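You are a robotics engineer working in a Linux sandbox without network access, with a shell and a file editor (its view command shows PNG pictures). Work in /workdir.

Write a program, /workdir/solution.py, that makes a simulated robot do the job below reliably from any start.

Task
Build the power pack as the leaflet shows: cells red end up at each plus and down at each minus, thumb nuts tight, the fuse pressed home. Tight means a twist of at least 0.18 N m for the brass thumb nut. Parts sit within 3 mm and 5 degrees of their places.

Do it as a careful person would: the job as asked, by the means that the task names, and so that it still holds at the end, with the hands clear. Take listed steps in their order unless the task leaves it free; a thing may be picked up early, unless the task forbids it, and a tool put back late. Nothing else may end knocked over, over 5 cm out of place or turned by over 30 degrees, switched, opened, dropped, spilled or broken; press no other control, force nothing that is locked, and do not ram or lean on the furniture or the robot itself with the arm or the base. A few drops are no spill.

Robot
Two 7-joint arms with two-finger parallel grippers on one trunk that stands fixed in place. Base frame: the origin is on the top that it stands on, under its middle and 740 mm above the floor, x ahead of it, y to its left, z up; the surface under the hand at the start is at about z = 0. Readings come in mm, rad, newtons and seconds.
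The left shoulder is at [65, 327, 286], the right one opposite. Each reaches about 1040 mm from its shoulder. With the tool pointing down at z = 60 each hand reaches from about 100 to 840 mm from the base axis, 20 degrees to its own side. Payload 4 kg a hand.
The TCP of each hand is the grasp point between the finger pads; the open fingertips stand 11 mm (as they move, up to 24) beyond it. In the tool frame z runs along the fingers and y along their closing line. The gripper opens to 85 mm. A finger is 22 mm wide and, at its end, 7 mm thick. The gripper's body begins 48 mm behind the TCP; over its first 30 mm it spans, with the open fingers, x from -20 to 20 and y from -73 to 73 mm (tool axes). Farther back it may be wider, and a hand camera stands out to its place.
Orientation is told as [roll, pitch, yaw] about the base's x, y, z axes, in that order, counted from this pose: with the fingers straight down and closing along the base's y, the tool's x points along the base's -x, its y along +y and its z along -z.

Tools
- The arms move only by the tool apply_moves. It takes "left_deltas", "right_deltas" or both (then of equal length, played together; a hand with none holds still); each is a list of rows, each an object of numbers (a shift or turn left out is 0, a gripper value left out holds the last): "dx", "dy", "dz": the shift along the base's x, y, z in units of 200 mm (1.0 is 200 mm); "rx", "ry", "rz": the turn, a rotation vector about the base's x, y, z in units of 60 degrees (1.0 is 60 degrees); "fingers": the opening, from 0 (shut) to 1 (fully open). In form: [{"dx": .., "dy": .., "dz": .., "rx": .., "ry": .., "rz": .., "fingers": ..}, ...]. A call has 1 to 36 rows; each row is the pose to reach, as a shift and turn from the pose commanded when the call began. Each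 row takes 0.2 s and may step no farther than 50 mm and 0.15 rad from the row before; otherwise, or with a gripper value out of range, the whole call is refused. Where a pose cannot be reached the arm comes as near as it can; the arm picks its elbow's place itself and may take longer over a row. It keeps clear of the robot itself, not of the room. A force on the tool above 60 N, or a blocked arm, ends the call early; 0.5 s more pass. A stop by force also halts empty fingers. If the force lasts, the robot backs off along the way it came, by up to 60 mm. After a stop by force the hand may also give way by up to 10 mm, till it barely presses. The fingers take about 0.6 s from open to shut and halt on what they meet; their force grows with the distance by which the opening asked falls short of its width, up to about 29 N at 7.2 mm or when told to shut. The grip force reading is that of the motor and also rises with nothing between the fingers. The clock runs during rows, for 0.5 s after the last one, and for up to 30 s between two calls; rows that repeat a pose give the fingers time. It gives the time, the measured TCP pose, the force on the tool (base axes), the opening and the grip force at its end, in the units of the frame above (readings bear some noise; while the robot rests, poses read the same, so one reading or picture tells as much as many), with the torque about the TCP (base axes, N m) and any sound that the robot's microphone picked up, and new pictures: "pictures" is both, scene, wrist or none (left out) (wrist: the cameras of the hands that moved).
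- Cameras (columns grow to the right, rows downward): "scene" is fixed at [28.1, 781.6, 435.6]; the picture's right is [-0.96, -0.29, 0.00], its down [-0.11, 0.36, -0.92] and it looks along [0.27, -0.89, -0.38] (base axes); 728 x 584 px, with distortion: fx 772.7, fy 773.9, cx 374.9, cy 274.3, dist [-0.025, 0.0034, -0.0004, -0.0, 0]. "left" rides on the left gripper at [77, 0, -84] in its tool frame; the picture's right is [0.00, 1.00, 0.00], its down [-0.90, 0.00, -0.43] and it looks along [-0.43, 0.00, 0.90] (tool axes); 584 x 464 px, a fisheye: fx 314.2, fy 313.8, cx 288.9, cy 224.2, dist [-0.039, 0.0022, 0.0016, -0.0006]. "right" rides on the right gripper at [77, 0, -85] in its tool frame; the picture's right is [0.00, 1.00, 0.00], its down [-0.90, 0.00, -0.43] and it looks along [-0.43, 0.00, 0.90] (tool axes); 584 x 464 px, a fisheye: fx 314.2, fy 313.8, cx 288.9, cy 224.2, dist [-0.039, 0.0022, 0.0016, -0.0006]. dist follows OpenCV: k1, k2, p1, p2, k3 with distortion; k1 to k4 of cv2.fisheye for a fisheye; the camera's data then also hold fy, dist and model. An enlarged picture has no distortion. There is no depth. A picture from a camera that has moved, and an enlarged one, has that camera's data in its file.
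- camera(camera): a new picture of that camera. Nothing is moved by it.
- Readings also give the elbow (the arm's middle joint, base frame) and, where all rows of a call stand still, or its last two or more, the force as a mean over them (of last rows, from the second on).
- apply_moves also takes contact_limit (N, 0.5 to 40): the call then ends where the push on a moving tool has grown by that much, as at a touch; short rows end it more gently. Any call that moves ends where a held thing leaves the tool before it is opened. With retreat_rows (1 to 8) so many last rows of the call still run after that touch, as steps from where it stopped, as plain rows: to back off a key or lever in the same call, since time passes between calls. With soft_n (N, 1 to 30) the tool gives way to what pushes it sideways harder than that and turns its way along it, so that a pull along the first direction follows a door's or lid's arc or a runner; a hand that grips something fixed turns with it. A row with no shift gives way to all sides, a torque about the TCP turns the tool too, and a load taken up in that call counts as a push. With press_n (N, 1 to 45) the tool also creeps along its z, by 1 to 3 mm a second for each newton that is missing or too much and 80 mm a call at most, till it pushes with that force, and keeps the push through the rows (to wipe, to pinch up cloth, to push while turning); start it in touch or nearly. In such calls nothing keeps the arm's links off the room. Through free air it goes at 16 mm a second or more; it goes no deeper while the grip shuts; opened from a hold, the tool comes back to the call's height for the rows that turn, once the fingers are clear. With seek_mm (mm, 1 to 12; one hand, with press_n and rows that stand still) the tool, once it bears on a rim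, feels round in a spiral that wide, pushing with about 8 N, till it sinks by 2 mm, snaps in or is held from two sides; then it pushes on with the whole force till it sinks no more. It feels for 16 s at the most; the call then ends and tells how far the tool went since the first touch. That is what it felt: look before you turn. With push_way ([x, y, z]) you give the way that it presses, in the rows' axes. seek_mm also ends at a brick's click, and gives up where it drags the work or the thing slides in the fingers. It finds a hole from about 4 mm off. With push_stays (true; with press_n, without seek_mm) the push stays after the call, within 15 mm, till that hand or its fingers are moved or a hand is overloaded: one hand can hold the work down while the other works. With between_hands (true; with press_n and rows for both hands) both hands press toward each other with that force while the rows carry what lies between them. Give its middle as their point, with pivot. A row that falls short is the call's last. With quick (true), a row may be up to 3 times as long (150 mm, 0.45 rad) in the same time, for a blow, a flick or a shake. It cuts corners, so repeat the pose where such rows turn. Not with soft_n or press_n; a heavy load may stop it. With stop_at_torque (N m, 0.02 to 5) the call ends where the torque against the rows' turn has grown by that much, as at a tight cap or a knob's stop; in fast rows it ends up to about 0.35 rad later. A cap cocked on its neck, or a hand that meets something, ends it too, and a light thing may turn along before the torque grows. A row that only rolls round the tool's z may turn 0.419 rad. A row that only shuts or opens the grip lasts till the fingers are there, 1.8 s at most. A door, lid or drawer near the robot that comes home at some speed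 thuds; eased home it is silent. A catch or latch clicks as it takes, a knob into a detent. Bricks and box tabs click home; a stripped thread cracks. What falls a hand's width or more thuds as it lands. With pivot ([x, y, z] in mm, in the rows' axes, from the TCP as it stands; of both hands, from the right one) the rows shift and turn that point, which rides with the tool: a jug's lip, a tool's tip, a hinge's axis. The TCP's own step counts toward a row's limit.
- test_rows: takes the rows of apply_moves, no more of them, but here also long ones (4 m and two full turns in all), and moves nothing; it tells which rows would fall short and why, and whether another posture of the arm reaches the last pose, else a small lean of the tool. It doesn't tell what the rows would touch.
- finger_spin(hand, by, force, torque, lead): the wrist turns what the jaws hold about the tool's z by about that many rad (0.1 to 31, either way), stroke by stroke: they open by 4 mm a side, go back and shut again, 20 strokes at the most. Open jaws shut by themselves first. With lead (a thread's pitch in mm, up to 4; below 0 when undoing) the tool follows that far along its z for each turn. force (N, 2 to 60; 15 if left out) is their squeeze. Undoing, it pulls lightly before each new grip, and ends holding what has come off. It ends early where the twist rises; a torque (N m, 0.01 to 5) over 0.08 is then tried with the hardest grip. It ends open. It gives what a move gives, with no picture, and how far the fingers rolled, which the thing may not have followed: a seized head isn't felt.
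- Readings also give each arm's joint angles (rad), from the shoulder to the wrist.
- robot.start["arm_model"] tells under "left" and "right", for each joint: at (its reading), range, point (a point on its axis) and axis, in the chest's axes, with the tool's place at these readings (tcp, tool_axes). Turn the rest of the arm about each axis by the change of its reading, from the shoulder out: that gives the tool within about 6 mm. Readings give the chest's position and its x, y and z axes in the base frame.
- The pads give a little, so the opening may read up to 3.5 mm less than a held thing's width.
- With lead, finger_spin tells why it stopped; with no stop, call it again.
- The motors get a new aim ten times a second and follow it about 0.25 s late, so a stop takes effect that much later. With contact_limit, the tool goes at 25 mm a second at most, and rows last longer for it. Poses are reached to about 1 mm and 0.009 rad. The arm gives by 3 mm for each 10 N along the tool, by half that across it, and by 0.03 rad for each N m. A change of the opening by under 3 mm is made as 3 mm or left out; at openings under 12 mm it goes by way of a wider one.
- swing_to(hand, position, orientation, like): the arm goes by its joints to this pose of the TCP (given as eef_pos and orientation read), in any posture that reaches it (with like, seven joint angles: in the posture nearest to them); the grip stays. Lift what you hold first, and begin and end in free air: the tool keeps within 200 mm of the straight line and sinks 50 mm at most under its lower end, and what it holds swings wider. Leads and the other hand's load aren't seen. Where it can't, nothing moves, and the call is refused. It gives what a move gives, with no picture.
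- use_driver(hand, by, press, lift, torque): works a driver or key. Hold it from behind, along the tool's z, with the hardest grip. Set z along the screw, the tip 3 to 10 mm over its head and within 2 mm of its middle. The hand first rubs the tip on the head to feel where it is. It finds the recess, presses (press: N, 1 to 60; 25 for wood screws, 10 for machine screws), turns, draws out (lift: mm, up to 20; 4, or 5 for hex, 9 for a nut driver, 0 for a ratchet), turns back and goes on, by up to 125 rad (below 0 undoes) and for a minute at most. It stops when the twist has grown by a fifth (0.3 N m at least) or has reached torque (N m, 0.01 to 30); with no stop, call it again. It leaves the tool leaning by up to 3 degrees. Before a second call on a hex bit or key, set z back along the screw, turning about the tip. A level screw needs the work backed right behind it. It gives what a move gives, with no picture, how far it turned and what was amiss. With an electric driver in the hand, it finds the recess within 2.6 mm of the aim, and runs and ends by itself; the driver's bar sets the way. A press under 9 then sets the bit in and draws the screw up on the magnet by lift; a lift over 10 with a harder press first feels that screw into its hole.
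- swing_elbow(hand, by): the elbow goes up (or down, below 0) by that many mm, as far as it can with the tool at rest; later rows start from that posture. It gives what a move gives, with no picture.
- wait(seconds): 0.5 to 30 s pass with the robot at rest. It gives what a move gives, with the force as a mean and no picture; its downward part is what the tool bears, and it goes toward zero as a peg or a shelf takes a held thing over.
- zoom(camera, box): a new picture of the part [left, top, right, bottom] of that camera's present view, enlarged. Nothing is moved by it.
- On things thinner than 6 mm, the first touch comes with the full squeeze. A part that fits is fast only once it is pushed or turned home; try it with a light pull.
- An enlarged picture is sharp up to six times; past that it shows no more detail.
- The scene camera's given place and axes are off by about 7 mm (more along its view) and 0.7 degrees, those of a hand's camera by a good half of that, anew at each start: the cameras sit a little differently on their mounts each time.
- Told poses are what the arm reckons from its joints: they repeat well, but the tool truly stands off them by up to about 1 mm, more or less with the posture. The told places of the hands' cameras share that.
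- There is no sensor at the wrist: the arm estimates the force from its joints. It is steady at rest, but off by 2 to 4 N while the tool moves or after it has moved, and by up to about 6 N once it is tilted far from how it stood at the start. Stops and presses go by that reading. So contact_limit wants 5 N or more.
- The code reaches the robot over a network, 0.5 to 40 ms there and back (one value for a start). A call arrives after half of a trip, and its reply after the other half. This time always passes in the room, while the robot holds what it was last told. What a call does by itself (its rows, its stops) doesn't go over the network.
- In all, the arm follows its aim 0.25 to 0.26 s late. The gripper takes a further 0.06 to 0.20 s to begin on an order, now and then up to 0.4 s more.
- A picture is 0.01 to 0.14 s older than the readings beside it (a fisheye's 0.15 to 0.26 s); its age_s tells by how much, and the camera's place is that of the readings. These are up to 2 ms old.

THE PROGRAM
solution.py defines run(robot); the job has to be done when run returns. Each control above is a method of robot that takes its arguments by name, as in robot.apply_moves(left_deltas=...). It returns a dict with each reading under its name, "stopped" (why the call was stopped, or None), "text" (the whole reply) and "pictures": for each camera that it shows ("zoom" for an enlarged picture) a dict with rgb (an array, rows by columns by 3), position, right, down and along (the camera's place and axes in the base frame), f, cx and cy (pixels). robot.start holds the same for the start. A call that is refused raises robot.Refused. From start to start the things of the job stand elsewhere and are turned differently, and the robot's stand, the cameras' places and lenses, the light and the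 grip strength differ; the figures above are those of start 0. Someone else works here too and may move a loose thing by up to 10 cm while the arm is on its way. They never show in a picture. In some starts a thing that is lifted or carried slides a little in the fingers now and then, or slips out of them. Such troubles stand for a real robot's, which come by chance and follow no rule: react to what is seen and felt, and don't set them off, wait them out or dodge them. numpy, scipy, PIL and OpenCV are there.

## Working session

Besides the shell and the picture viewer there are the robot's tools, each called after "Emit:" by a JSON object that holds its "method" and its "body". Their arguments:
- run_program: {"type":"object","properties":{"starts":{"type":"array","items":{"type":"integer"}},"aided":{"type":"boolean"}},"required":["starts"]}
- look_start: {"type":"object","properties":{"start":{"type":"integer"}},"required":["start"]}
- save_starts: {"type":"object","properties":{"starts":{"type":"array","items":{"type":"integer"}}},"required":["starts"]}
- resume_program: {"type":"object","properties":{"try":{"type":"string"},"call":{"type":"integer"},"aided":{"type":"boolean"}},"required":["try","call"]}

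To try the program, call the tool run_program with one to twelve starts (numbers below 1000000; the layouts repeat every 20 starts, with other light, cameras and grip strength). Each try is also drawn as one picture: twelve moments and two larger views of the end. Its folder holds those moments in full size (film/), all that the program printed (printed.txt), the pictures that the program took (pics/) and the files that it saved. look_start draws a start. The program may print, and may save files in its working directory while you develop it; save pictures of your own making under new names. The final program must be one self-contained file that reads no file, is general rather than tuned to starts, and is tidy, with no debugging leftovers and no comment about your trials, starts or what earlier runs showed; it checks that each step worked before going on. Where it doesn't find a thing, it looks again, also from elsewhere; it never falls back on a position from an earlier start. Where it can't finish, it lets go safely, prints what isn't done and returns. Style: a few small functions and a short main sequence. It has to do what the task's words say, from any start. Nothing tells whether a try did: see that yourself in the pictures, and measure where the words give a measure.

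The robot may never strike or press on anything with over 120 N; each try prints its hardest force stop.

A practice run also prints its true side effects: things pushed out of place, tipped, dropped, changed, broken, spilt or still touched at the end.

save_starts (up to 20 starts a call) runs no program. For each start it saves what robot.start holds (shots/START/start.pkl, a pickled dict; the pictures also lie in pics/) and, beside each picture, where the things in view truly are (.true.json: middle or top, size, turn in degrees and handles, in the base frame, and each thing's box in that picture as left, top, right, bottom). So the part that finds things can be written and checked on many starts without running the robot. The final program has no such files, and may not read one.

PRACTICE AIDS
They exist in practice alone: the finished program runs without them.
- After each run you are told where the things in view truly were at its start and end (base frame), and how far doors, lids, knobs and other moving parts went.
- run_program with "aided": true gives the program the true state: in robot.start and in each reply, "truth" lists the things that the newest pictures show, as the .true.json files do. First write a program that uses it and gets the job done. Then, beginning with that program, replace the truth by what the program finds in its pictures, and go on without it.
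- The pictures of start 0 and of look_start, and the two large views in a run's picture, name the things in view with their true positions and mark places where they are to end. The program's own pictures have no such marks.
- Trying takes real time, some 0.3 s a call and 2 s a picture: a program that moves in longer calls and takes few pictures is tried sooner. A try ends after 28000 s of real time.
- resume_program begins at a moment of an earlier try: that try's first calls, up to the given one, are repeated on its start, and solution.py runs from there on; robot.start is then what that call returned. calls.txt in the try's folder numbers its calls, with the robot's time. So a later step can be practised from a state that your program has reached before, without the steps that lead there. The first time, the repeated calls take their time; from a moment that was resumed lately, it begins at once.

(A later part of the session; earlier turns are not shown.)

```bash
cd /workdir; cat src/c_find.py src/d_arm.py
```

```text
# ---------------------------------------------------------------- finding things in pictures

def grid(xs, ys, z, step):
    return np.array(list(product(np.arange(*xs, step), np.arange(*ys, step), [z])), float)


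def blurred(view, sigma):
    box = (int(sigma * 1.22) * 2 + 1,) * 2
    return cv2.blur(cv2.blur(np.log(view.rgb + 20), box), box)


def read_off(image, pixels):
    index = np.clip(pixels + 0.5, 0, np.array(image.shape[1::-1]) - 1).astype(int)
    return image[index[..., 1], index[..., 0]]


def agreement(view, slopes, kind, rest, places):
    """How well the picture's edges run along the outline of a part that rests at each of some nearby places."""
    part = Part(kind, shifted(rest, places.mean(0)))
    points, normals, colours = outline(view, kind, part.pose, kind.width / 8)
    above = apply(part.pose, points)[:, 2] > part.floor
    world, normals, colours = apply(rest, points[above]) + places[:, None], normals[above], colours[above]
    pixels = view.project(world)
    (right, down), (u, v) = (read_off(slope, pixels) for slope in slopes), normals.T[..., None]
    fall, stray = contrast(-right * u - down * v, colours), contrast(right * v - down * u, colours)
    marks = (fall * abs(fall) - stray ** 2 / 2) / (fall ** 2 + stray ** 2 + 0.01)
    seen = view.shows(world, pixels)
    return np.sum(marks * seen, axis=1) / np.maximum(seen.sum(1), 0.8 * above.sum())


def scan(view, kind, places, rests):
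    """Tries a kind of part in each attitude at the places where its colour stands out; gives the best finds first."""
    scale, blur = view.data["f"] / norm(places - view.at, axis=1).min(), max(1.2, kind.width / 24)
    slopes = [slope * blur * scale * 2.5 for slope in np.gradient(blurred(view, blur * scale), axis=(1, 0))]
    corners, colour, _ = kind.patches[0]
    blobs, finds = contrast(blurred(view, kind.width * scale / 4) - blurred(view, kind.width * scale), colour), []
    for rest in rests:
        heights = apply(rest, corners)[:, 2]
        middles, tops = places + UP * heights.mean(), places + UP * heights.max()
        pixels = view.project(middles)
        vivid = np.maximum(read_off(blobs, pixels), read_off(blobs, view.project(tops))) * view.shows(middles, pixels)
        tiles = np.where(vivid > max(0.04, vivid.max() / 4), places[:, :2] // 50 @ [1, 1000], np.inf)
        for tile in np.unique(tiles[tiles < np.inf]):
            paleness = np.maximum(0, 0.3 - vivid[tiles == tile]) * (colour is YELLOW)
            scores = agreement(view, slopes, kind, rest, places[tiles == tile]) - 0.6 * paleness
            finds.append(Find(Part(kind, shifted(rest, places[tiles == tile][scores.argmax()])), scores.max(), view))
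    return sorted(finds, key=lambda find: -find.score)


def leanings(part):
    """The attitudes of a part if it is tipped toward any side."""
    tips = [frame(turn=axis * angle) for axis in ring(2, 0, corners=16) for angle in (0.25, 0.5, 0.75)]
    return [part.kind.grounded(tip @ shifted(part.pose, -part.at)) for tip in tips]


def alike(a, b):
    return a.kind is b.kind and apart(a.pose, b.pose) < 16 and abs(a.pose[:3, 2] @ b.pose[:3, 2]) > 0.9


def cross_check(finds_by_view):
    """The finds of all views, each scored in part by the best like find in another view."""
    def support(find):
        return max((f.score for f in finds if f.source is not find.source and alike(find.part, f.part)), default=0)

    finds = [find for finds in finds_by_view for find in sorted(finds, key=lambda f: -f.score)[:120]]
    return [find._replace(score=0.6 * find.score + 0.4 * support(find)) for find in finds]


def way_round(view, part):
    """Of a part and its look-alike, turned end for end, the one that is red where the picture is."""
    if part.kind not in RED_MARKS:
        return part
    marks, turn = RED_MARKS[part.kind]
    twins = part, Part(part.kind, part.pose @ turn)
    nearer, farther = sorted(twins, key=lambda twin: norm(apply(twin.pose, marks) - view.at))
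    points = apply(nearer.pose, marks)
    pixels = view.project(points)
    redness = read_off(blurred(view, 1), pixels[view.shows(points, pixels)]) @ RED
    if len(redness) < len(marks) / 3:
        return part
    return nearer if np.median(redness) > 0.3 else farther


def gap(a, b):
    """The distance between two sets of balls."""
    return np.min(norm(a[:, None, :3] - b[:, :3], axis=2) - a[:, 3:] - b[:, 3])


def brightness(views, points):
    """The brightness at points on the table in each view; not a number where it doesn't show."""
    pixels = [view.project(points) for view in views]
    return np.array([np.where(view.shows(points, p), read_off(blurred(view, 1), p) @ LIGHT, np.nan)
                     for view, p in zip(views, pixels)])


def find_leaflet(views):
    """The middle of the leaflet's foot: the longest stretch where the table ahead gives way to white."""
    points = grid((380, 700), (-400, 400), 0, 4).reshape(80, -1, 3)
    light = brightness(views, points)
    steps = np.nan_to_num(np.clip(np.fmax.reduce(light[:, 4:] - light[:, :-4]), 0, 0.4) - 0.15)
    along = ndimage.uniform_filter1d(steps, LEAFLET_WIDTH // 4, mode="constant")
    return points[2:-2].reshape(-1, 3)[along.argmax()]


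def plain_spots(views):
    """Places where most of the pictures show nothing but a bare, even top for 40 mm all round."""
    points, votes = grid((160, 481), (-340, 341), 4, 2).reshape(161, -1, 3), 0
    for light in brightness(views, points):
        fine, wide = (ndimage.morphological_gradient(np.nan_to_num(light), size) for size in (5, 41))
        marked = (ndimage.maximum_filter(fine, 37) > 0.17) | (wide > 0.35)
        votes = votes + ~ndimage.maximum_filter(np.isnan(light), 41) * np.where(marked, -1, 1)
    return points[20:-20:10, 20:-20:10][votes[20:-20:10, 20:-20:10] > 0]


# ---------------------------------------------------------------- the arms

UPPER_ARM, FOREARM, HAND = 421, 314, 309.5
DOWN = frame(turn=Y * np.pi)
CARRY, PLAIN_POSTURE = 110, [0, 0.4, 0, 1.5, 0, 1.3, 0]
ROW = ("dx", "dy", "dz", "rx", "ry", "rz")


def fingertip(opening):
    """How far the fingertips stand beyond the TCP."""
    return np.sqrt(57.15 ** 2 - (opening / 2 - 6.2) ** 2) - 33.15


def hand_blocks(opening):
    """The hand as blocks in the tool frame: two fingers first, then their links, body, wrist and camera."""
    tip = fingertip(opening)
    fingers = [block(22, 7.5, tip - 38, tip, 0, side * (opening / 2 + 3.75)) for side in (-1, 1)]
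    links = [block(28, 26, -48, tip - 22, 0, side * (opening / 2 + 13)) for side in (-1, 1)]
    return fingers + links + [block(40, 142, -100, -42), block(92, 92, -360, -85), block(76, 48, -122, -72, 72)]


class Arm:
    def __init__(self, robot, name, readings):
        self.robot, self.name, self.readings = robot, name, readings
        self.side = 1 if name == "left" else -1
        self.shoulder = np.array([60.0, 330 * self.side, 286])
        self.lens = lens = self.call("camera", camera=name)["pictures"][name]
        self.mount = self.told_mount = inv(self.pose) @ axes(lens["position"], unit(lens["down"]), unit(lens["along"]))
        self.aim, self.held, self.parked = self.pose, None, False

    @property
    def pose(self):
        pose = frame(self.read("eef_pos"))
        pose[:3, :3] = Rotation.from_euler("xyz", self.read("orientation")).as_matrix()
        return pose @ DOWN

    def read(self, what):
        return np.array(self.readings[f"{self.name}_{what}"], float)

    def call(self, control, **arguments):
        try:
            reply = getattr(self.robot, control)(**arguments)
        except self.robot.Refused as refusal:
            raise Again(f"the robot refused: {refusal}")
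        self.readings.update(reply)
        return reply

    def wrist_axes(self, wrist, way):
        """With the elbow straight up: the wrist's bend, its axis, and how far that is rolled from level."""
        out = wrist - self.shoulder
        level, reach = unit(np.cross(UP, out)), norm(out)
        dip = np.arccos(np.clip((FOREARM ** 2 + reach ** 2 - UPPER_ARM ** 2) / (2 * FOREARM * reach), -1, 1))
        forearm = apply(frame(turn=level * dip), unit(out))
        axis = unit(np.cross(forearm, way))
        return angle_between(forearm, way), axis, angle_between(axis, level)

    def posture(self, pose):
        """The shoulder-to-wrist distance and the wrist's roll, bend and twist at a pose."""
        way = pose[:3, 2]
        wrist = pose[:3, 3] - HAND * way
        bend, axis, roll = self.wrist_axes(wrist, way)
        twist = np.arctan2(pose[:3, 0] @ axis, pose[:3, 0] @ np.cross(way, axis))
        return norm(wrist - self.shoulder), roll, bend, twist

    def strain(self, pose):
        """Zero for an easy pose, more near the joints' ends, infinite beyond them."""
        reach, roll, bend, twist = self.posture(pose)
        room = min((reach - 252) / 30, (722 - reach) / 30, (2.3 - roll) / 0.8,
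                   (bend - 0.3) / 0.3, (1.95 - bend) / 0.2, (2.9 - abs(twist)) / 0.5)
        return np.inf if room < 0 else max(0, 1 - room) * 2

    def flight(self, start, goal):
        """Poses from start to goal that keep the wrist off the shoulder and twist it the way that it can go."""
        first, last = self.posture(start)[3], self.posture(goal)[3]
        here = norm(start[:2, 3] - self.pose[:2, 3]) < 1
        if here and abs(first + self.side * self.read("joint angles")[6]) > 4:
            first -= np.sign(first) * 2 * np.pi
        ends = np.array([apply(pose, -UP * HAND) - self.shoulder for pose in (start, goal)])
        nearest, narrowest, poses = min(280, *norm(ends, axis=1)), min(260, *norm(ends[:, :2], axis=1)), []
        for t in np.linspace(0, 1, 160):
            way = unit(start[:3, 2] * (1 - t) + goal[:3, 2] * t)
            wrist = start[:3, 3] * (1 - t) + goal[:3, 3] * t - HAND * way
            out = wrist - self.shoulder
            radius = np.sqrt(max(narrowest ** 2, nearest ** 2 - out[2] ** 2))
            wrist[:2] += unit(out[:2]) * max(0, radius - norm(out[:2]))
            axis = self.wrist_axes(wrist, way)[1]
            poses.append(axes(wrist + HAND * way, -axis, way) @ spin(-(first * (1 - t) + last * t)))
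        return poses

    def route(self, start, goal, height):
        """Up to the height, across, and down to the goal."""
        over_start, over_goal = (shifted(p, UP * max(0, height - p[2, 3])) for p in (start, goal))
        return thin_out(line(start, over_start) + self.flight(over_start, over_goal) + line(over_goal, goal), start)

    def rows(self, poses, **extra):
        changes = [np.r_[(p[:3, 3] - self.aim[:3, 3]) / 200, turn_between(self.aim, p) / (np.pi / 3)] for p in poses]
        return {f"{self.name}_deltas": [dict(zip(ROW, change.tolist()), **extra) for change in changes]}

    def play(self, poses, opening=None, **options):
        """One call's rows. They count from the pose last commanded, which is known better than it can be read."""
        fingers = {} if opening is None else {"fingers": float(np.clip(opening / 85, 0, 1))}
        stopped = self.call("apply_moves", **self.rows(poses, **fingers), **options)["stopped"]
        fell_short = not near(self.pose, poses[-1], 8) and norm(self.read("force")) < 12
        self.aim = self.pose if stopped or fell_short else poses[-1]
        return stopped

    def follow(self, poses, **options):
        """Goes through the poses as far as it can; tells why it was stopped, if it was."""
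        for i in range(0, len(poses), 36):
            part = poses[i:i + 36]
            stopped = self.play(part, **options)
            if stopped or self.aim is not part[-1]:
                return stopped
        return None

    def move(self, goal, step=40, **options):
        return self.follow(line(self.aim, goal, step, 0.13), **options)

    def reach(self, goal, step=40, **options):
        """A straight move through free air."""
        self.expect(goal, self.move(goal, step, **options))
        self.aim = between(self.aim, self.pose, 0.2 if near(self.pose, goal, 1.2) else 1)
        if not near(self.aim, goal, 1):
            self.expect(goal, self.move(goal))

    def expect(self, goal, stopped):
        if stopped or not near(self.pose, goal, 5):
            raise Again(f"the {self.name} hand did not get there: {stopped or 'out of reach'}")

    def feel(self, goal, force):
        """Goes toward a goal until it meets something twice; gives the distance that is left along the way."""
        way = unit(goal[:3, 3] - self.aim[:3, 3])
        for _ in range(2):
            stopped = self.move(goal, 8, contact_limit=force)
            left = (goal[:3, 3] - self.pose[:3, 3]) @ way
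            if not stopped or left < 3.5:
                break
        return left

    def height(self, pose):
        """The TCP height at which the hand and its load clear everything on the table."""
        points = np.vstack(hand_blocks(20) + ([self.held.body] if self.held else []))
        return CARRY - (points @ pose[2, :3]).min()

    def fly(self, goal):
        start = self.aim
        return self.follow(self.route(start, goal, max(self.height(start), self.height(goal))) + [goal])

    def travel(self, goal):
        """Goes over everything to a goal; where a joint comes to its end, once more from the plain posture."""
        stopped = self.fly(goal)
        if not stopped and not near(self.pose, goal, 5):
            self.unwind()
            stopped = self.fly(goal)
        self.expect(goal, stopped)

    def unwind(self):
        """Swings the arm, high above the table, into its plain posture."""
        self.move(shifted(self.aim, UP * max(0, 300 - self.aim[2, 3])))
        goal = self.pointing_down(np.array([340, 200 * self.side, 330]), 0)
        angles = Rotation.from_matrix((goal @ DOWN)[:3, :3]).as_euler("xyz")
        self.call("swing_to", hand=self.name, position=goal[:3, 3].tolist(), orientation=angles.tolist(),
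                  like=PLAIN_POSTURE)
        self.aim = self.pose

    def rise(self):
        """Straight up to where the hand and its load clear everything; the first part slowly."""
        heights = np.r_[8, 16, np.arange(30, self.height(self.aim) - self.aim[2, 3] + 15, 15)]
        self.follow([shifted(self.aim, UP * height) for height in heights])

    def pointing_down(self, at, twist):
        """The upright tool pose at a point with the camera away from the shoulder, then twisted."""
        return axes(at, unit(np.cross(at - self.shoulder, UP)), -UP) @ spin(twist * self.side)

    def can_follow(self, poses):
        poses = poses[::-1][::-(-len(poses) // 36)][::-1]
        return "short" not in self.call("test_rows", **self.rows(poses))["text"]

    def grip(self, opening):
        self.play([self.aim], opening)

    def holds(self, part):
        return -4 < self.read("grip_width") - part.span < 2.5

    def view(self, control="camera", **box):
        """The view from this hand once it is at rest, in which the hand hides all that it covers or borders on."""
        self.call("wait", seconds=0.5)
        picture, = self.call(control, camera=self.name, **box)["pictures"].values()
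        hand = apply(self.pose, hand_blocks(self.read("grip_width") - 1)[:5])
        return View(picture, self.pose, self.mount).behind(hand, 60)

    def zoom(self, points, margin=8):
        """An enlarged picture of the points and of `margin` mm round them."""
        local = apply(inv(self.pose @ self.mount), points)
        low, high = bounds(to_pixels(self.lens, local))
        half = max(44, (high - low).max() / 2 + margin * self.lens["f"] / norm(local, axis=1).mean())
        size = np.array(self.lens["rgb"].shape[1::-1]) - 1
        middle = np.clip((low + high) / 2, 20, size - 20)
        box = np.r_[np.maximum(middle - half, 0), np.minimum(middle + half, size)]
        return self.view("zoom", box=box.tolist())


def near(a, b, within):
    return apart(a, b) < within and norm(turn_between(a, b)) < within / 110


def between(a, b, share):
    return frame(a[:3, 3] * (1 - share) + b[:3, 3] * share, turn_between(a, b) * share) @ shifted(a, -a[:3, 3])


def line(start, goal, step=2, turn_step=0.01):
    count = int(max(apart(start, goal) / step, norm(turn_between(start, goal)) / turn_step)) + 1
    return [between(start, goal, (i + 1) / count) for i in range(count)]


def thin_out(poses, start, step=42, turn=0.13):
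    """Keeps as few of the closely spaced poses as give steps within the limits."""
    kept = [start]
    for before, pose in zip([start] + poses, poses):
        if apart(kept[-1], pose) > step or np.sum(kept[-1][:3, :3] * pose[:3, :3]) < 1 + 2 * np.cos(turn):
            kept.append(before)
    return kept[1:] + [poses[-1]]
```

```bash
cd /workdir; cat src/e_plan.py src/f_bench.py
```

```text
# ---------------------------------------------------------------- choosing a grasp

LEANS = np.radians([0, 10, -10, 20, -20, 30, -30, 42, -42, 50, -50])
PLAY = 12
ROBOT_BODY = np.array([(60, y, z, 52) for y in (-330, 330) for z in range(0, 340, 30)]
                      + [(x, 0, z, 42) for x in (0, 30) for z in (30, 70, 100)]
                      + [(0, 0, z, 25) for z in range(130, 500, 30)], float)
Room = namedtuple("Room", "balls leaflet")
Plan = namedtuple("Plan", "cost arm part grasp end")


def finger_pose(part, across, down, lean):
    """The tool pose that has the pads' bite on the part's middle, or on the half that will be its upper one."""
    square, tool = axes(part.at, across, down), frame(turn=Y * lean)
    low, high = bounds(apply(inv(square) @ part.pose, part.kind.hold))
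    tip = fingertip(high[1] - low[1])
    pad = apply(tool, np.mgrid[-11:12:2, 0:1, tip - 36:tip + 1:2].reshape(3, -1).T)
    deepest = low[2] + part.kind.depth if part.upright else min(8, high[2] - 1.2)
    middle = 0 if part.upright else np.sin(lean) * low[0] * 0.4
    sink = deepest - pad[:, 2].max()
    bite = pad[pad[:, 2] + sink > low[2]].mean(0)
    return square @ shifted(tool, (middle - bite[0], (low[1] + high[1]) / 2, sink))


def grasps(part):
    """Every way to take a part across its y axis, or by its ends if it lies: the part so turned, and the tool pose."""
    options = [Part(part.kind, part.pose @ turn) for turn in part.kind.turns[:(len(part.kind.turns) + 1) // 2]]
    levelest = min(abs(option.pose[2, 1]) for option in options)
    for turned in options:
        x, y, z = turned.pose[:3, :3].T
        down = min((z, -z) if part.upright else (x, -x), key=lambda v: v[2])
        if abs(y[2]) < levelest + 0.06:
            for across, lean in product((y, -y) if part.upright else (y, -y, z, -z), LEANS):
                yield turned, finger_pose(turned, across, down, lean)


def lean_of(tool):
    return angle_between(tool[:3, 2], -UP)


def backed_off(tool, by):
    return tool @ frame((0, 0, -by))


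def hover_over(grasp):
    return backed_off(grasp, max(45, (CARRY + 24 - grasp[2, 3]) * np.cos(lean_of(grasp))))


def clearance(tool, opening, room):
    """The least gap between the hand and the things round it, the table and the leaflet, which leans back."""
    blocks = np.array(hand_blocks(opening))
    low, high = blocks.min(1), blocks.max(1)
    centres = apply(inv(tool), room.balls[:, :3])[:, None]
    gaps = norm(np.maximum(np.maximum(low - centres, centres - high), 0), axis=2) - room.balls[:, 3:]
    edges = np.linspace(blocks[:, ::2], blocks[:, 1::2], 12, axis=1)
    ahead, aside, up = np.moveaxis(apply(tool, edges) - room.leaflet, -1, 0)
    before_leaflet = np.maximum(0.7 * up - ahead - 12, np.maximum(abs(aside) - LEAFLET_WIDTH / 2 - 40, up - 310))
    return min(gaps.min(), up[2:].min() - 10, before_leaflet.min())


def awkwardness(arm, poses, opening, room):
    """The cost of these poses by the hand's lean, joints and clearance; infinite where it cannot be there."""
    if poses[0][2, 2] > -0.6 or abs(poses[0][2, 1]) > 0.5:
        return np.inf
    total = (lean_of(poses[0]) / 0.35) ** 2 + sum(arm.strain(pose) for pose in poses) / 2
    for pose in poses:
        room_left = clearance(pose, opening, room) if total < np.inf else 0
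        total += np.inf if room_left < 0 else max(0, 8 - room_left) ** 2 / 12
    return total


def placings(arm, held, goals, room):
    """The cost and the tool pose for each goal at which the hand can set down what it holds, the best first."""
    opening, release, options = held.span + PLAY, inv(held.pose), []
    for extra, goal in goals:
        tool = goal @ release
        options.append((extra + awkwardness(arm, [tool, shifted(tool, UP * 60)], opening, room), tool))
    return sorted((option for option in options if option[0] < np.inf), key=lambda option: option[0])


def detour(arm, tool):
    """The cost of getting to a pose from where the hand is."""
    return 0.7 * arm.parked + min(1, norm(turn_between(arm.aim, tool))) / 2


def make_plans(arms, part, goals, room):
    """The ways to take a part and bring it to one of the goals (a cost and a pose each), the best first."""
    plans, ends = [], {}
    for arm, (turned, grasp) in product(arms, list(grasps(part))):
        held = Part(part.kind, inv(grasp) @ turned.pose)
        way = [grasp, backed_off(grasp, 25), hover_over(grasp), shifted(grasp, UP * (CARRY - part.low))]
        picking = awkwardness(arm, way, held.span + PLAY, room) + detour(arm, grasp) + 2 * abs(held.pose[1, 2])
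        if picking < np.inf:
            key, twist = (arm.name, *np.round(held.pose[:3, :3] * 20).ravel()), arm.posture(grasp)[3]
            if key not in ends:
                ends[key] = [(cost, end, arm.posture(end)[3]) for cost, end in placings(arm, held, goals, room)]
            mine = [Plan(picking + cost + abs(twist - last) / 8, arm, turned, grasp, end)
                    for cost, end, last in ends[key]]
            plans += sorted(mine, key=lambda plan: plan.cost)[:7:3]
    return sorted(plans, key=lambda plan: plan.cost)


# ---------------------------------------------------------------- knowing where things are

NEEDED = {PLATE: 1, CELL: 8, FUSE: 1, NUT: 2, TUBE: 2}
SUPPORTS = np.array([0, BOARD_TOP, 20])
MOVED = (8, 8, 6, 0.01, 0.01, 0.15)
RESTING = (6, 6, 0.01, 0.001, 0.001, 0.2)
LEVEL = (6, 6, 5, 0.002, 0.002, 0.2)
TILTED = (6, 6, 6, 0.15, 0.15, 0.2)
GRIPPED = (2, 1, 0.4, 0.01, 0.01, 0.01)
SLID = (3, 1, 3, 0.01, 0.01, 0.01)


class Bench:
    """What is known of the things on the table, and the two arms that look at them."""

    def __init__(self, robot):
        readings = dict(robot.start)
        self.arms = [Arm(robot, name, readings) for name in ("left", "right")]
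        self.chassis, self.leaflet, self.spots = None, X * 450, []
        self.loose, self.fitted, self.misses, self.bumps = [], [], [], []
        self.surveys, self.attempt = 0, 0

    @property
    def busy_arm(self):
        return min(self.arms, key=lambda arm: (not arm.held, arm.parked))

    def pack(self):
        return [self.chassis] + [Part(kind, self.chassis.pose @ seat) for kind, seat in self.fitted]

    def others(self, part=None):
        return [p for p in self.loose + self.pack()
                if not (part and p.kind is part.kind and apart(p.pose, part.pose) < 10)]

    def forget(self, part):
        self.loose = [p for p in self.loose if apart(p.pose, part.pose) > 1]

    def room(self, part=None):
        return Room(np.vstack([ROBOT_BODY, *self.bumps] + [p.balls for p in self.others(part)]), self.leaflet)

    def park(self, arm):
        if not arm.parked:
            arm.travel(frame((165, 600 * arm.side, 330), UP * -1.9 * arm.side) @ DOWN)
            arm.parked = True

    def call_on(self, arm):
        for other in self.arms:
            if other is not arm:
                self.park(other)
        arm.parked = False
        if abs(arm.read("joint angles")[0]) > 2:
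            arm.unwind()

    def overlook(self, arm, x, y, twist):
        self.call_on(arm)
        arm.travel(arm.pointing_down(np.array([x, y, 270]), twist))
        return arm.view()

    def look(self, arm, part, points=None, margin=8):
        """An enlarged view of a part, with all that is known to stand before it."""
        hiders = [p.body for p in self.others(part) if p.kind not in (CHASSIS, PLATE)] if self.chassis else []
        hiders += [apply(arm.pose, arm.held.body)] if arm.held else []
        return arm.zoom(part.body if points is None else apply(part.pose, points), margin).behind(hiders)

    def is_over_pack(self, points):
        return np.all(abs(apply(inv(self.chassis.pose), points)[..., :2]) < (85, 45), axis=-1)

    def table(self, view, kind, height):
        """The places near a view's camera where a kind of part may be."""
        places = grid((70, 620), (-560, 480), height, max(2.5, kind.width / 14))
        ahead, aside, _ = (places - self.leaflet).T
        in_front = (ahead < 0) | (abs(aside) > LEAFLET_WIDTH / 2)
        return places[in_front & (norm((places - view.at)[:, :2], axis=1) < 330)]

    def sightings(self, view, kind):
        """Finds of a kind on the table and, once something has gone amiss, of fallen ones on each level of the pack."""
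        view.behind([part.body for part in self.pack() if part.kind is kind])
        places = self.table(view, kind, 20 if kind is PLATE and self.surveys == 1 else BOARD_TOP)
        on_pack, fallen = self.is_over_pack(places), [rest for rest in kind.rests if Part(kind, rest).top < 40]
        finds = scan(view, kind, places if self.surveys > 1 else places[~on_pack], kind.rests)
        for level in (BLOCK_TOP, PLATE_TOP) if self.surveys > 1 and on_pack.any() else ():
            finds += scan(view, kind, places[on_pack] + UP * (level - BOARD_TOP), fallen)
        return [find for find in finds if find.score > 0.1]

    def landmark(self):
        """The part by which the pack is seen best, and its seat."""
        return next(((kind, seat) for kind, seat in self.fitted if kind is PLATE), (CHASSIS, STANDING))

    def measure_pack(self, arm, guess=None):
        """Measures the pack from close by. Its wells repeat, so a poor fit is also tried one column along."""
        kind, seat = self.landmark()
        part = guess or Part(kind, self.chassis.pose @ seat)
        view = self.look(arm, part, None if kind is PLATE else block(140, 64, 4, 50))
        found = search(view, around(part, 9), 0.75, MOVED, 8)
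        if found.score < 0.88:
            slips = [frame(X * x) @ turn for x in (-25, 25) for turn in spins(1 if self.fitted else 2)]
            along = search(view, [Part(kind, found.part.pose @ slip) for slip in slips], 0.88, MOVED, 4)
            found = along if along.score > found.score + 0.08 else found
        if not self.fitted:
            found = fit(view, way_round(view, found.part), MOVED, 2)
        if found.score < (0.75 if guess else 0.56):
            raise Again("the pack is not where it was")
        self.chassis = Part(CHASSIS, found.part.pose @ inv(seat))
        return found

    def guesses_of_pack(self, view):
        kind, seat = self.landmark()
        rests = kind.rests
        if self.chassis:
            yield None
        if self.fitted:
            rests = [rest for rest in rests if rest[:3, 0] @ self.chassis.pose[:3, 0] > -0.1]
        for find in scan(view, kind, self.table(view, kind, Part(kind, seat).low), rests)[:4]:
            yield find.part

    def find_pack(self, arm):
        """Looks for the pack from above, from one place after another."""
        for x, y, twist in ((290, 0, 0.6), (230, -40, -0.8), (360, 60, -1.2), (300, -120, 1.4), (300, 120, 1.4)):
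            for guess in self.guesses_of_pack(self.overlook(arm, x, y, twist)):
                with suppress(Again):
                    return self.measure_pack(arm, guess)
        raise Again("the chassis is not to be seen")

    def calibrate(self, arm):
        """Finds how the hand's camera sits, from views of the chassis all round."""
        self.find_pack(arm)
        fits, (x, y, _) = [], self.chassis.at
        for twist, offset, height in ((2, 55, 190), (0.7, -55, 150), (-0.7, 55, 150), (-2, -55, 190)):
            with suppress(Again):
                arm.travel(arm.pointing_down(np.array([max(x, 215), y, height]), twist) @ frame((-15, offset, 0)))
                fits.append(self.measure_pack(arm))
                arm.mount, misfit = solve_mount(fits, arm.told_mount)
        if len(fits) < 3 or misfit > 2:
            raise Again("the views of the chassis do not agree")

    def survey(self):
        """Looks the whole table over, from other angles each time."""
        turn, shift = 0.5 * np.sin(2.4 * self.surveys), 50 * np.sin(1.7 * self.surveys)
        self.surveys += 1
        self.take_stock([self.overlook(arm, 300 + shift, y * arm.side, twist + turn)
                         for arm in sorted(self.arms, key=lambda arm: arm.parked)
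                         for y, twist in ((20, -0.6), (250, -1.2), (250, 1.5))])

    def take_stock(self, views):
        """Lists the parts that are still to be fitted."""
        self.leaflet, self.spots, self.loose = find_leaflet(views), plain_spots(views), []
        for kind, needed in NEEDED.items():
            missing = needed - sum(fitted is kind for fitted, _ in self.fitted)
            finds = cross_check([self.sightings(view, kind) for view in views]) if missing else []
            for part, score, view in sorted(finds, key=self.doubt):
                if missing and score > 0.2 and self.is_vacant(part) and view.shows(part.at, view.project(part.at)):
                    self.loose.append(part)
                    views = [view.behind([] if kind is PLATE else [part.body]) for view in views]
                    missing -= 1

    def doubt(self, find):
        unlikely = int(find.part.upright == (find.part.kind is FUSE)) + int(self.is_over_pack(find.part.at))
        return 0.1 * unlikely + 0.2 * sum(alike(find.part, miss) for miss in self.misses) - find.score

    def is_vacant(self, part):
        return all(gap(part.balls, other.balls) > -4 for other in self.others() if other.kind is not CHASSIS)

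    def measure(self, arm, part):
        """Looks at a loose part from close by and corrects what is known of it."""
        view = self.look(arm, part, margin=30)
        self.forget(part)
        found = self.identify(view, part)
        if found.score < 0.55:
            self.misses.append(part)
            raise Again(f"the {part.kind.name} is not where it was")
        self.loose.insert(0, found.part)
        return found.part

    def identify(self, view, part):
        """The best fit round a part's last known place, whichever way up it now is, even if it leans on something."""
        def likeliest(rests):
            finds = scan(view, part.kind, grid((-28, 29), (-28, 29), 0, 2) + [*part.at[:2], part.low], rests)
            return {round(find.part.pose[2, 2]): find.part for find in finds[::-1] if self.is_vacant(find.part)}

        guesses = [part, *likeliest(part.kind.rests).values()]
        fits = [refine(view, guess) for guess in guesses]
        if max(found.score for found in fits) < 0.65:
            fits += [refine(view, leaning) for guess in guesses[1:] for leaning in likeliest(leanings(guess)).values()]
        found = max(fits, key=merit)
        righted = way_round(view, found.part)
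        return found if righted is found.part else refine(view, righted)

    def measure_held(self, arm):
        view = arm.zoom(apply(arm.pose, arm.held.body), 10)
        found = fit_held(view if arm.held.kind is PLATE else View(view.data, arm.pose, arm.mount), arm.held)
        if found.score < 0.4 or not arm.holds(arm.held):
            raise Again(f"the {arm.held.kind.name} is not in the fingers as it was")
        arm.held = Part(arm.held.kind, inv(arm.pose) @ found.part.pose)

    def check_seated(self, arm, kind, seat):
        self.measure_pack(arm)
        part = Part(kind, self.chassis.pose @ seat)
        view = self.look(arm, part)
        found = fit(view, part, (3, 3, 0.01, 0.03, 0.03, 0.2), 3, max(BLOCK_TOP, part.floor))
        if found.score < 0.45 or apart(found.part.pose, part.pose) * np.cos(lean_of(arm.pose)) > 2.6:
            raise Again(f"the {kind.name} is not in its seat")
        if way_round(view, found.part) is not found.part:
            raise Again(f"the {kind.name} is the wrong way round")

    def adopt(self, kind, seat):
        """Counts a part as fitted if it was seen on its seat: it may be fast there and must not be lifted."""
        for part in self.loose:
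            if part.kind is kind and part.upright and apart(part.pose, self.chassis.pose @ seat) < 12:
                self.forget(part)
                self.fitted.append((kind, seat))
                return True
        return False


def merit(found):
    """A fit's score. An upturned nut looks like an upright one but for its hub, so the hub decides."""
    if found.part.kind is NUT and found.part.pose[2, 2] < -0.85:
        return found.score + fit(found.source.view, Part(HUB, found.part.pose), RESTING, 1.4).score - 0.3
    return found.score


def fit_held(view, held):
    """How a part sits in the fingers: much as it sat, unless it has clearly slid, or swung about the pads."""
    def swung(angle):
        return Part(held.kind, view.tool @ frame(UP * 12, Y * angle) @ frame(UP * -12) @ held.pose)

    tool, ray = view.tool, swung(0).at - view.at
    found = fit(view, swung(0), GRIPPED, 1.4, basis=axes(ray, unit(np.cross(ray, tool[:3, 0])), unit(ray)))
    sunk = [Part(held.kind, shifted(swung(0).pose, way * by)) for by in (4, 8, 12) for way in (tool[:3, 2], -UP)]
    slid = around(swung(0), 4, tool @ frame(turn=X * np.pi / 2)) + sunk
    turned = [swung(angle * way) for angle in (0.1, 0.2, 0.3, 0.4, 0.5, 0.6) for way in (1, -1)]
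    for guesses, good in ((slid, 0.75), (turned, 0.55)):
        if found.score < good:
            moved = search(view, guesses, 0.9, SLID, 3, basis=tool)
            found = moved if moved.score > max(0.55, found.score + 0.12) else found
    return found


def refine(view, guess):
    """A part's exact pose. It is taken to rest level on the table or a board unless it clearly doesn't."""
    turned = [Part(guess.kind, frame(guess.at, UP * angle) @ shifted(guess.pose, -guess.at)) for angle in (0.15, -0.15)]
    level = search(view, [guess] + turned + around(guess, 3)[1:], 0.85, LEVEL, 4, guess.floor)
    drop, ray = min(SUPPORTS - level.part.low, key=abs), level.part.at - view.at
    resting = fit(view, Part(guess.kind, shifted(level.part.pose, ray / ray[2] * drop)), RESTING, 2, guess.floor)
    tilted = search(view, [level.part, guess], 0.8, TILTED, 6, guess.floor)
    choices = [(resting, 0.2 * (abs(drop) < 3)), (level, 0.1), (tilted, 0)]
    return max(choices, key=lambda choice: choice[0].score + choice[1])[0]
```

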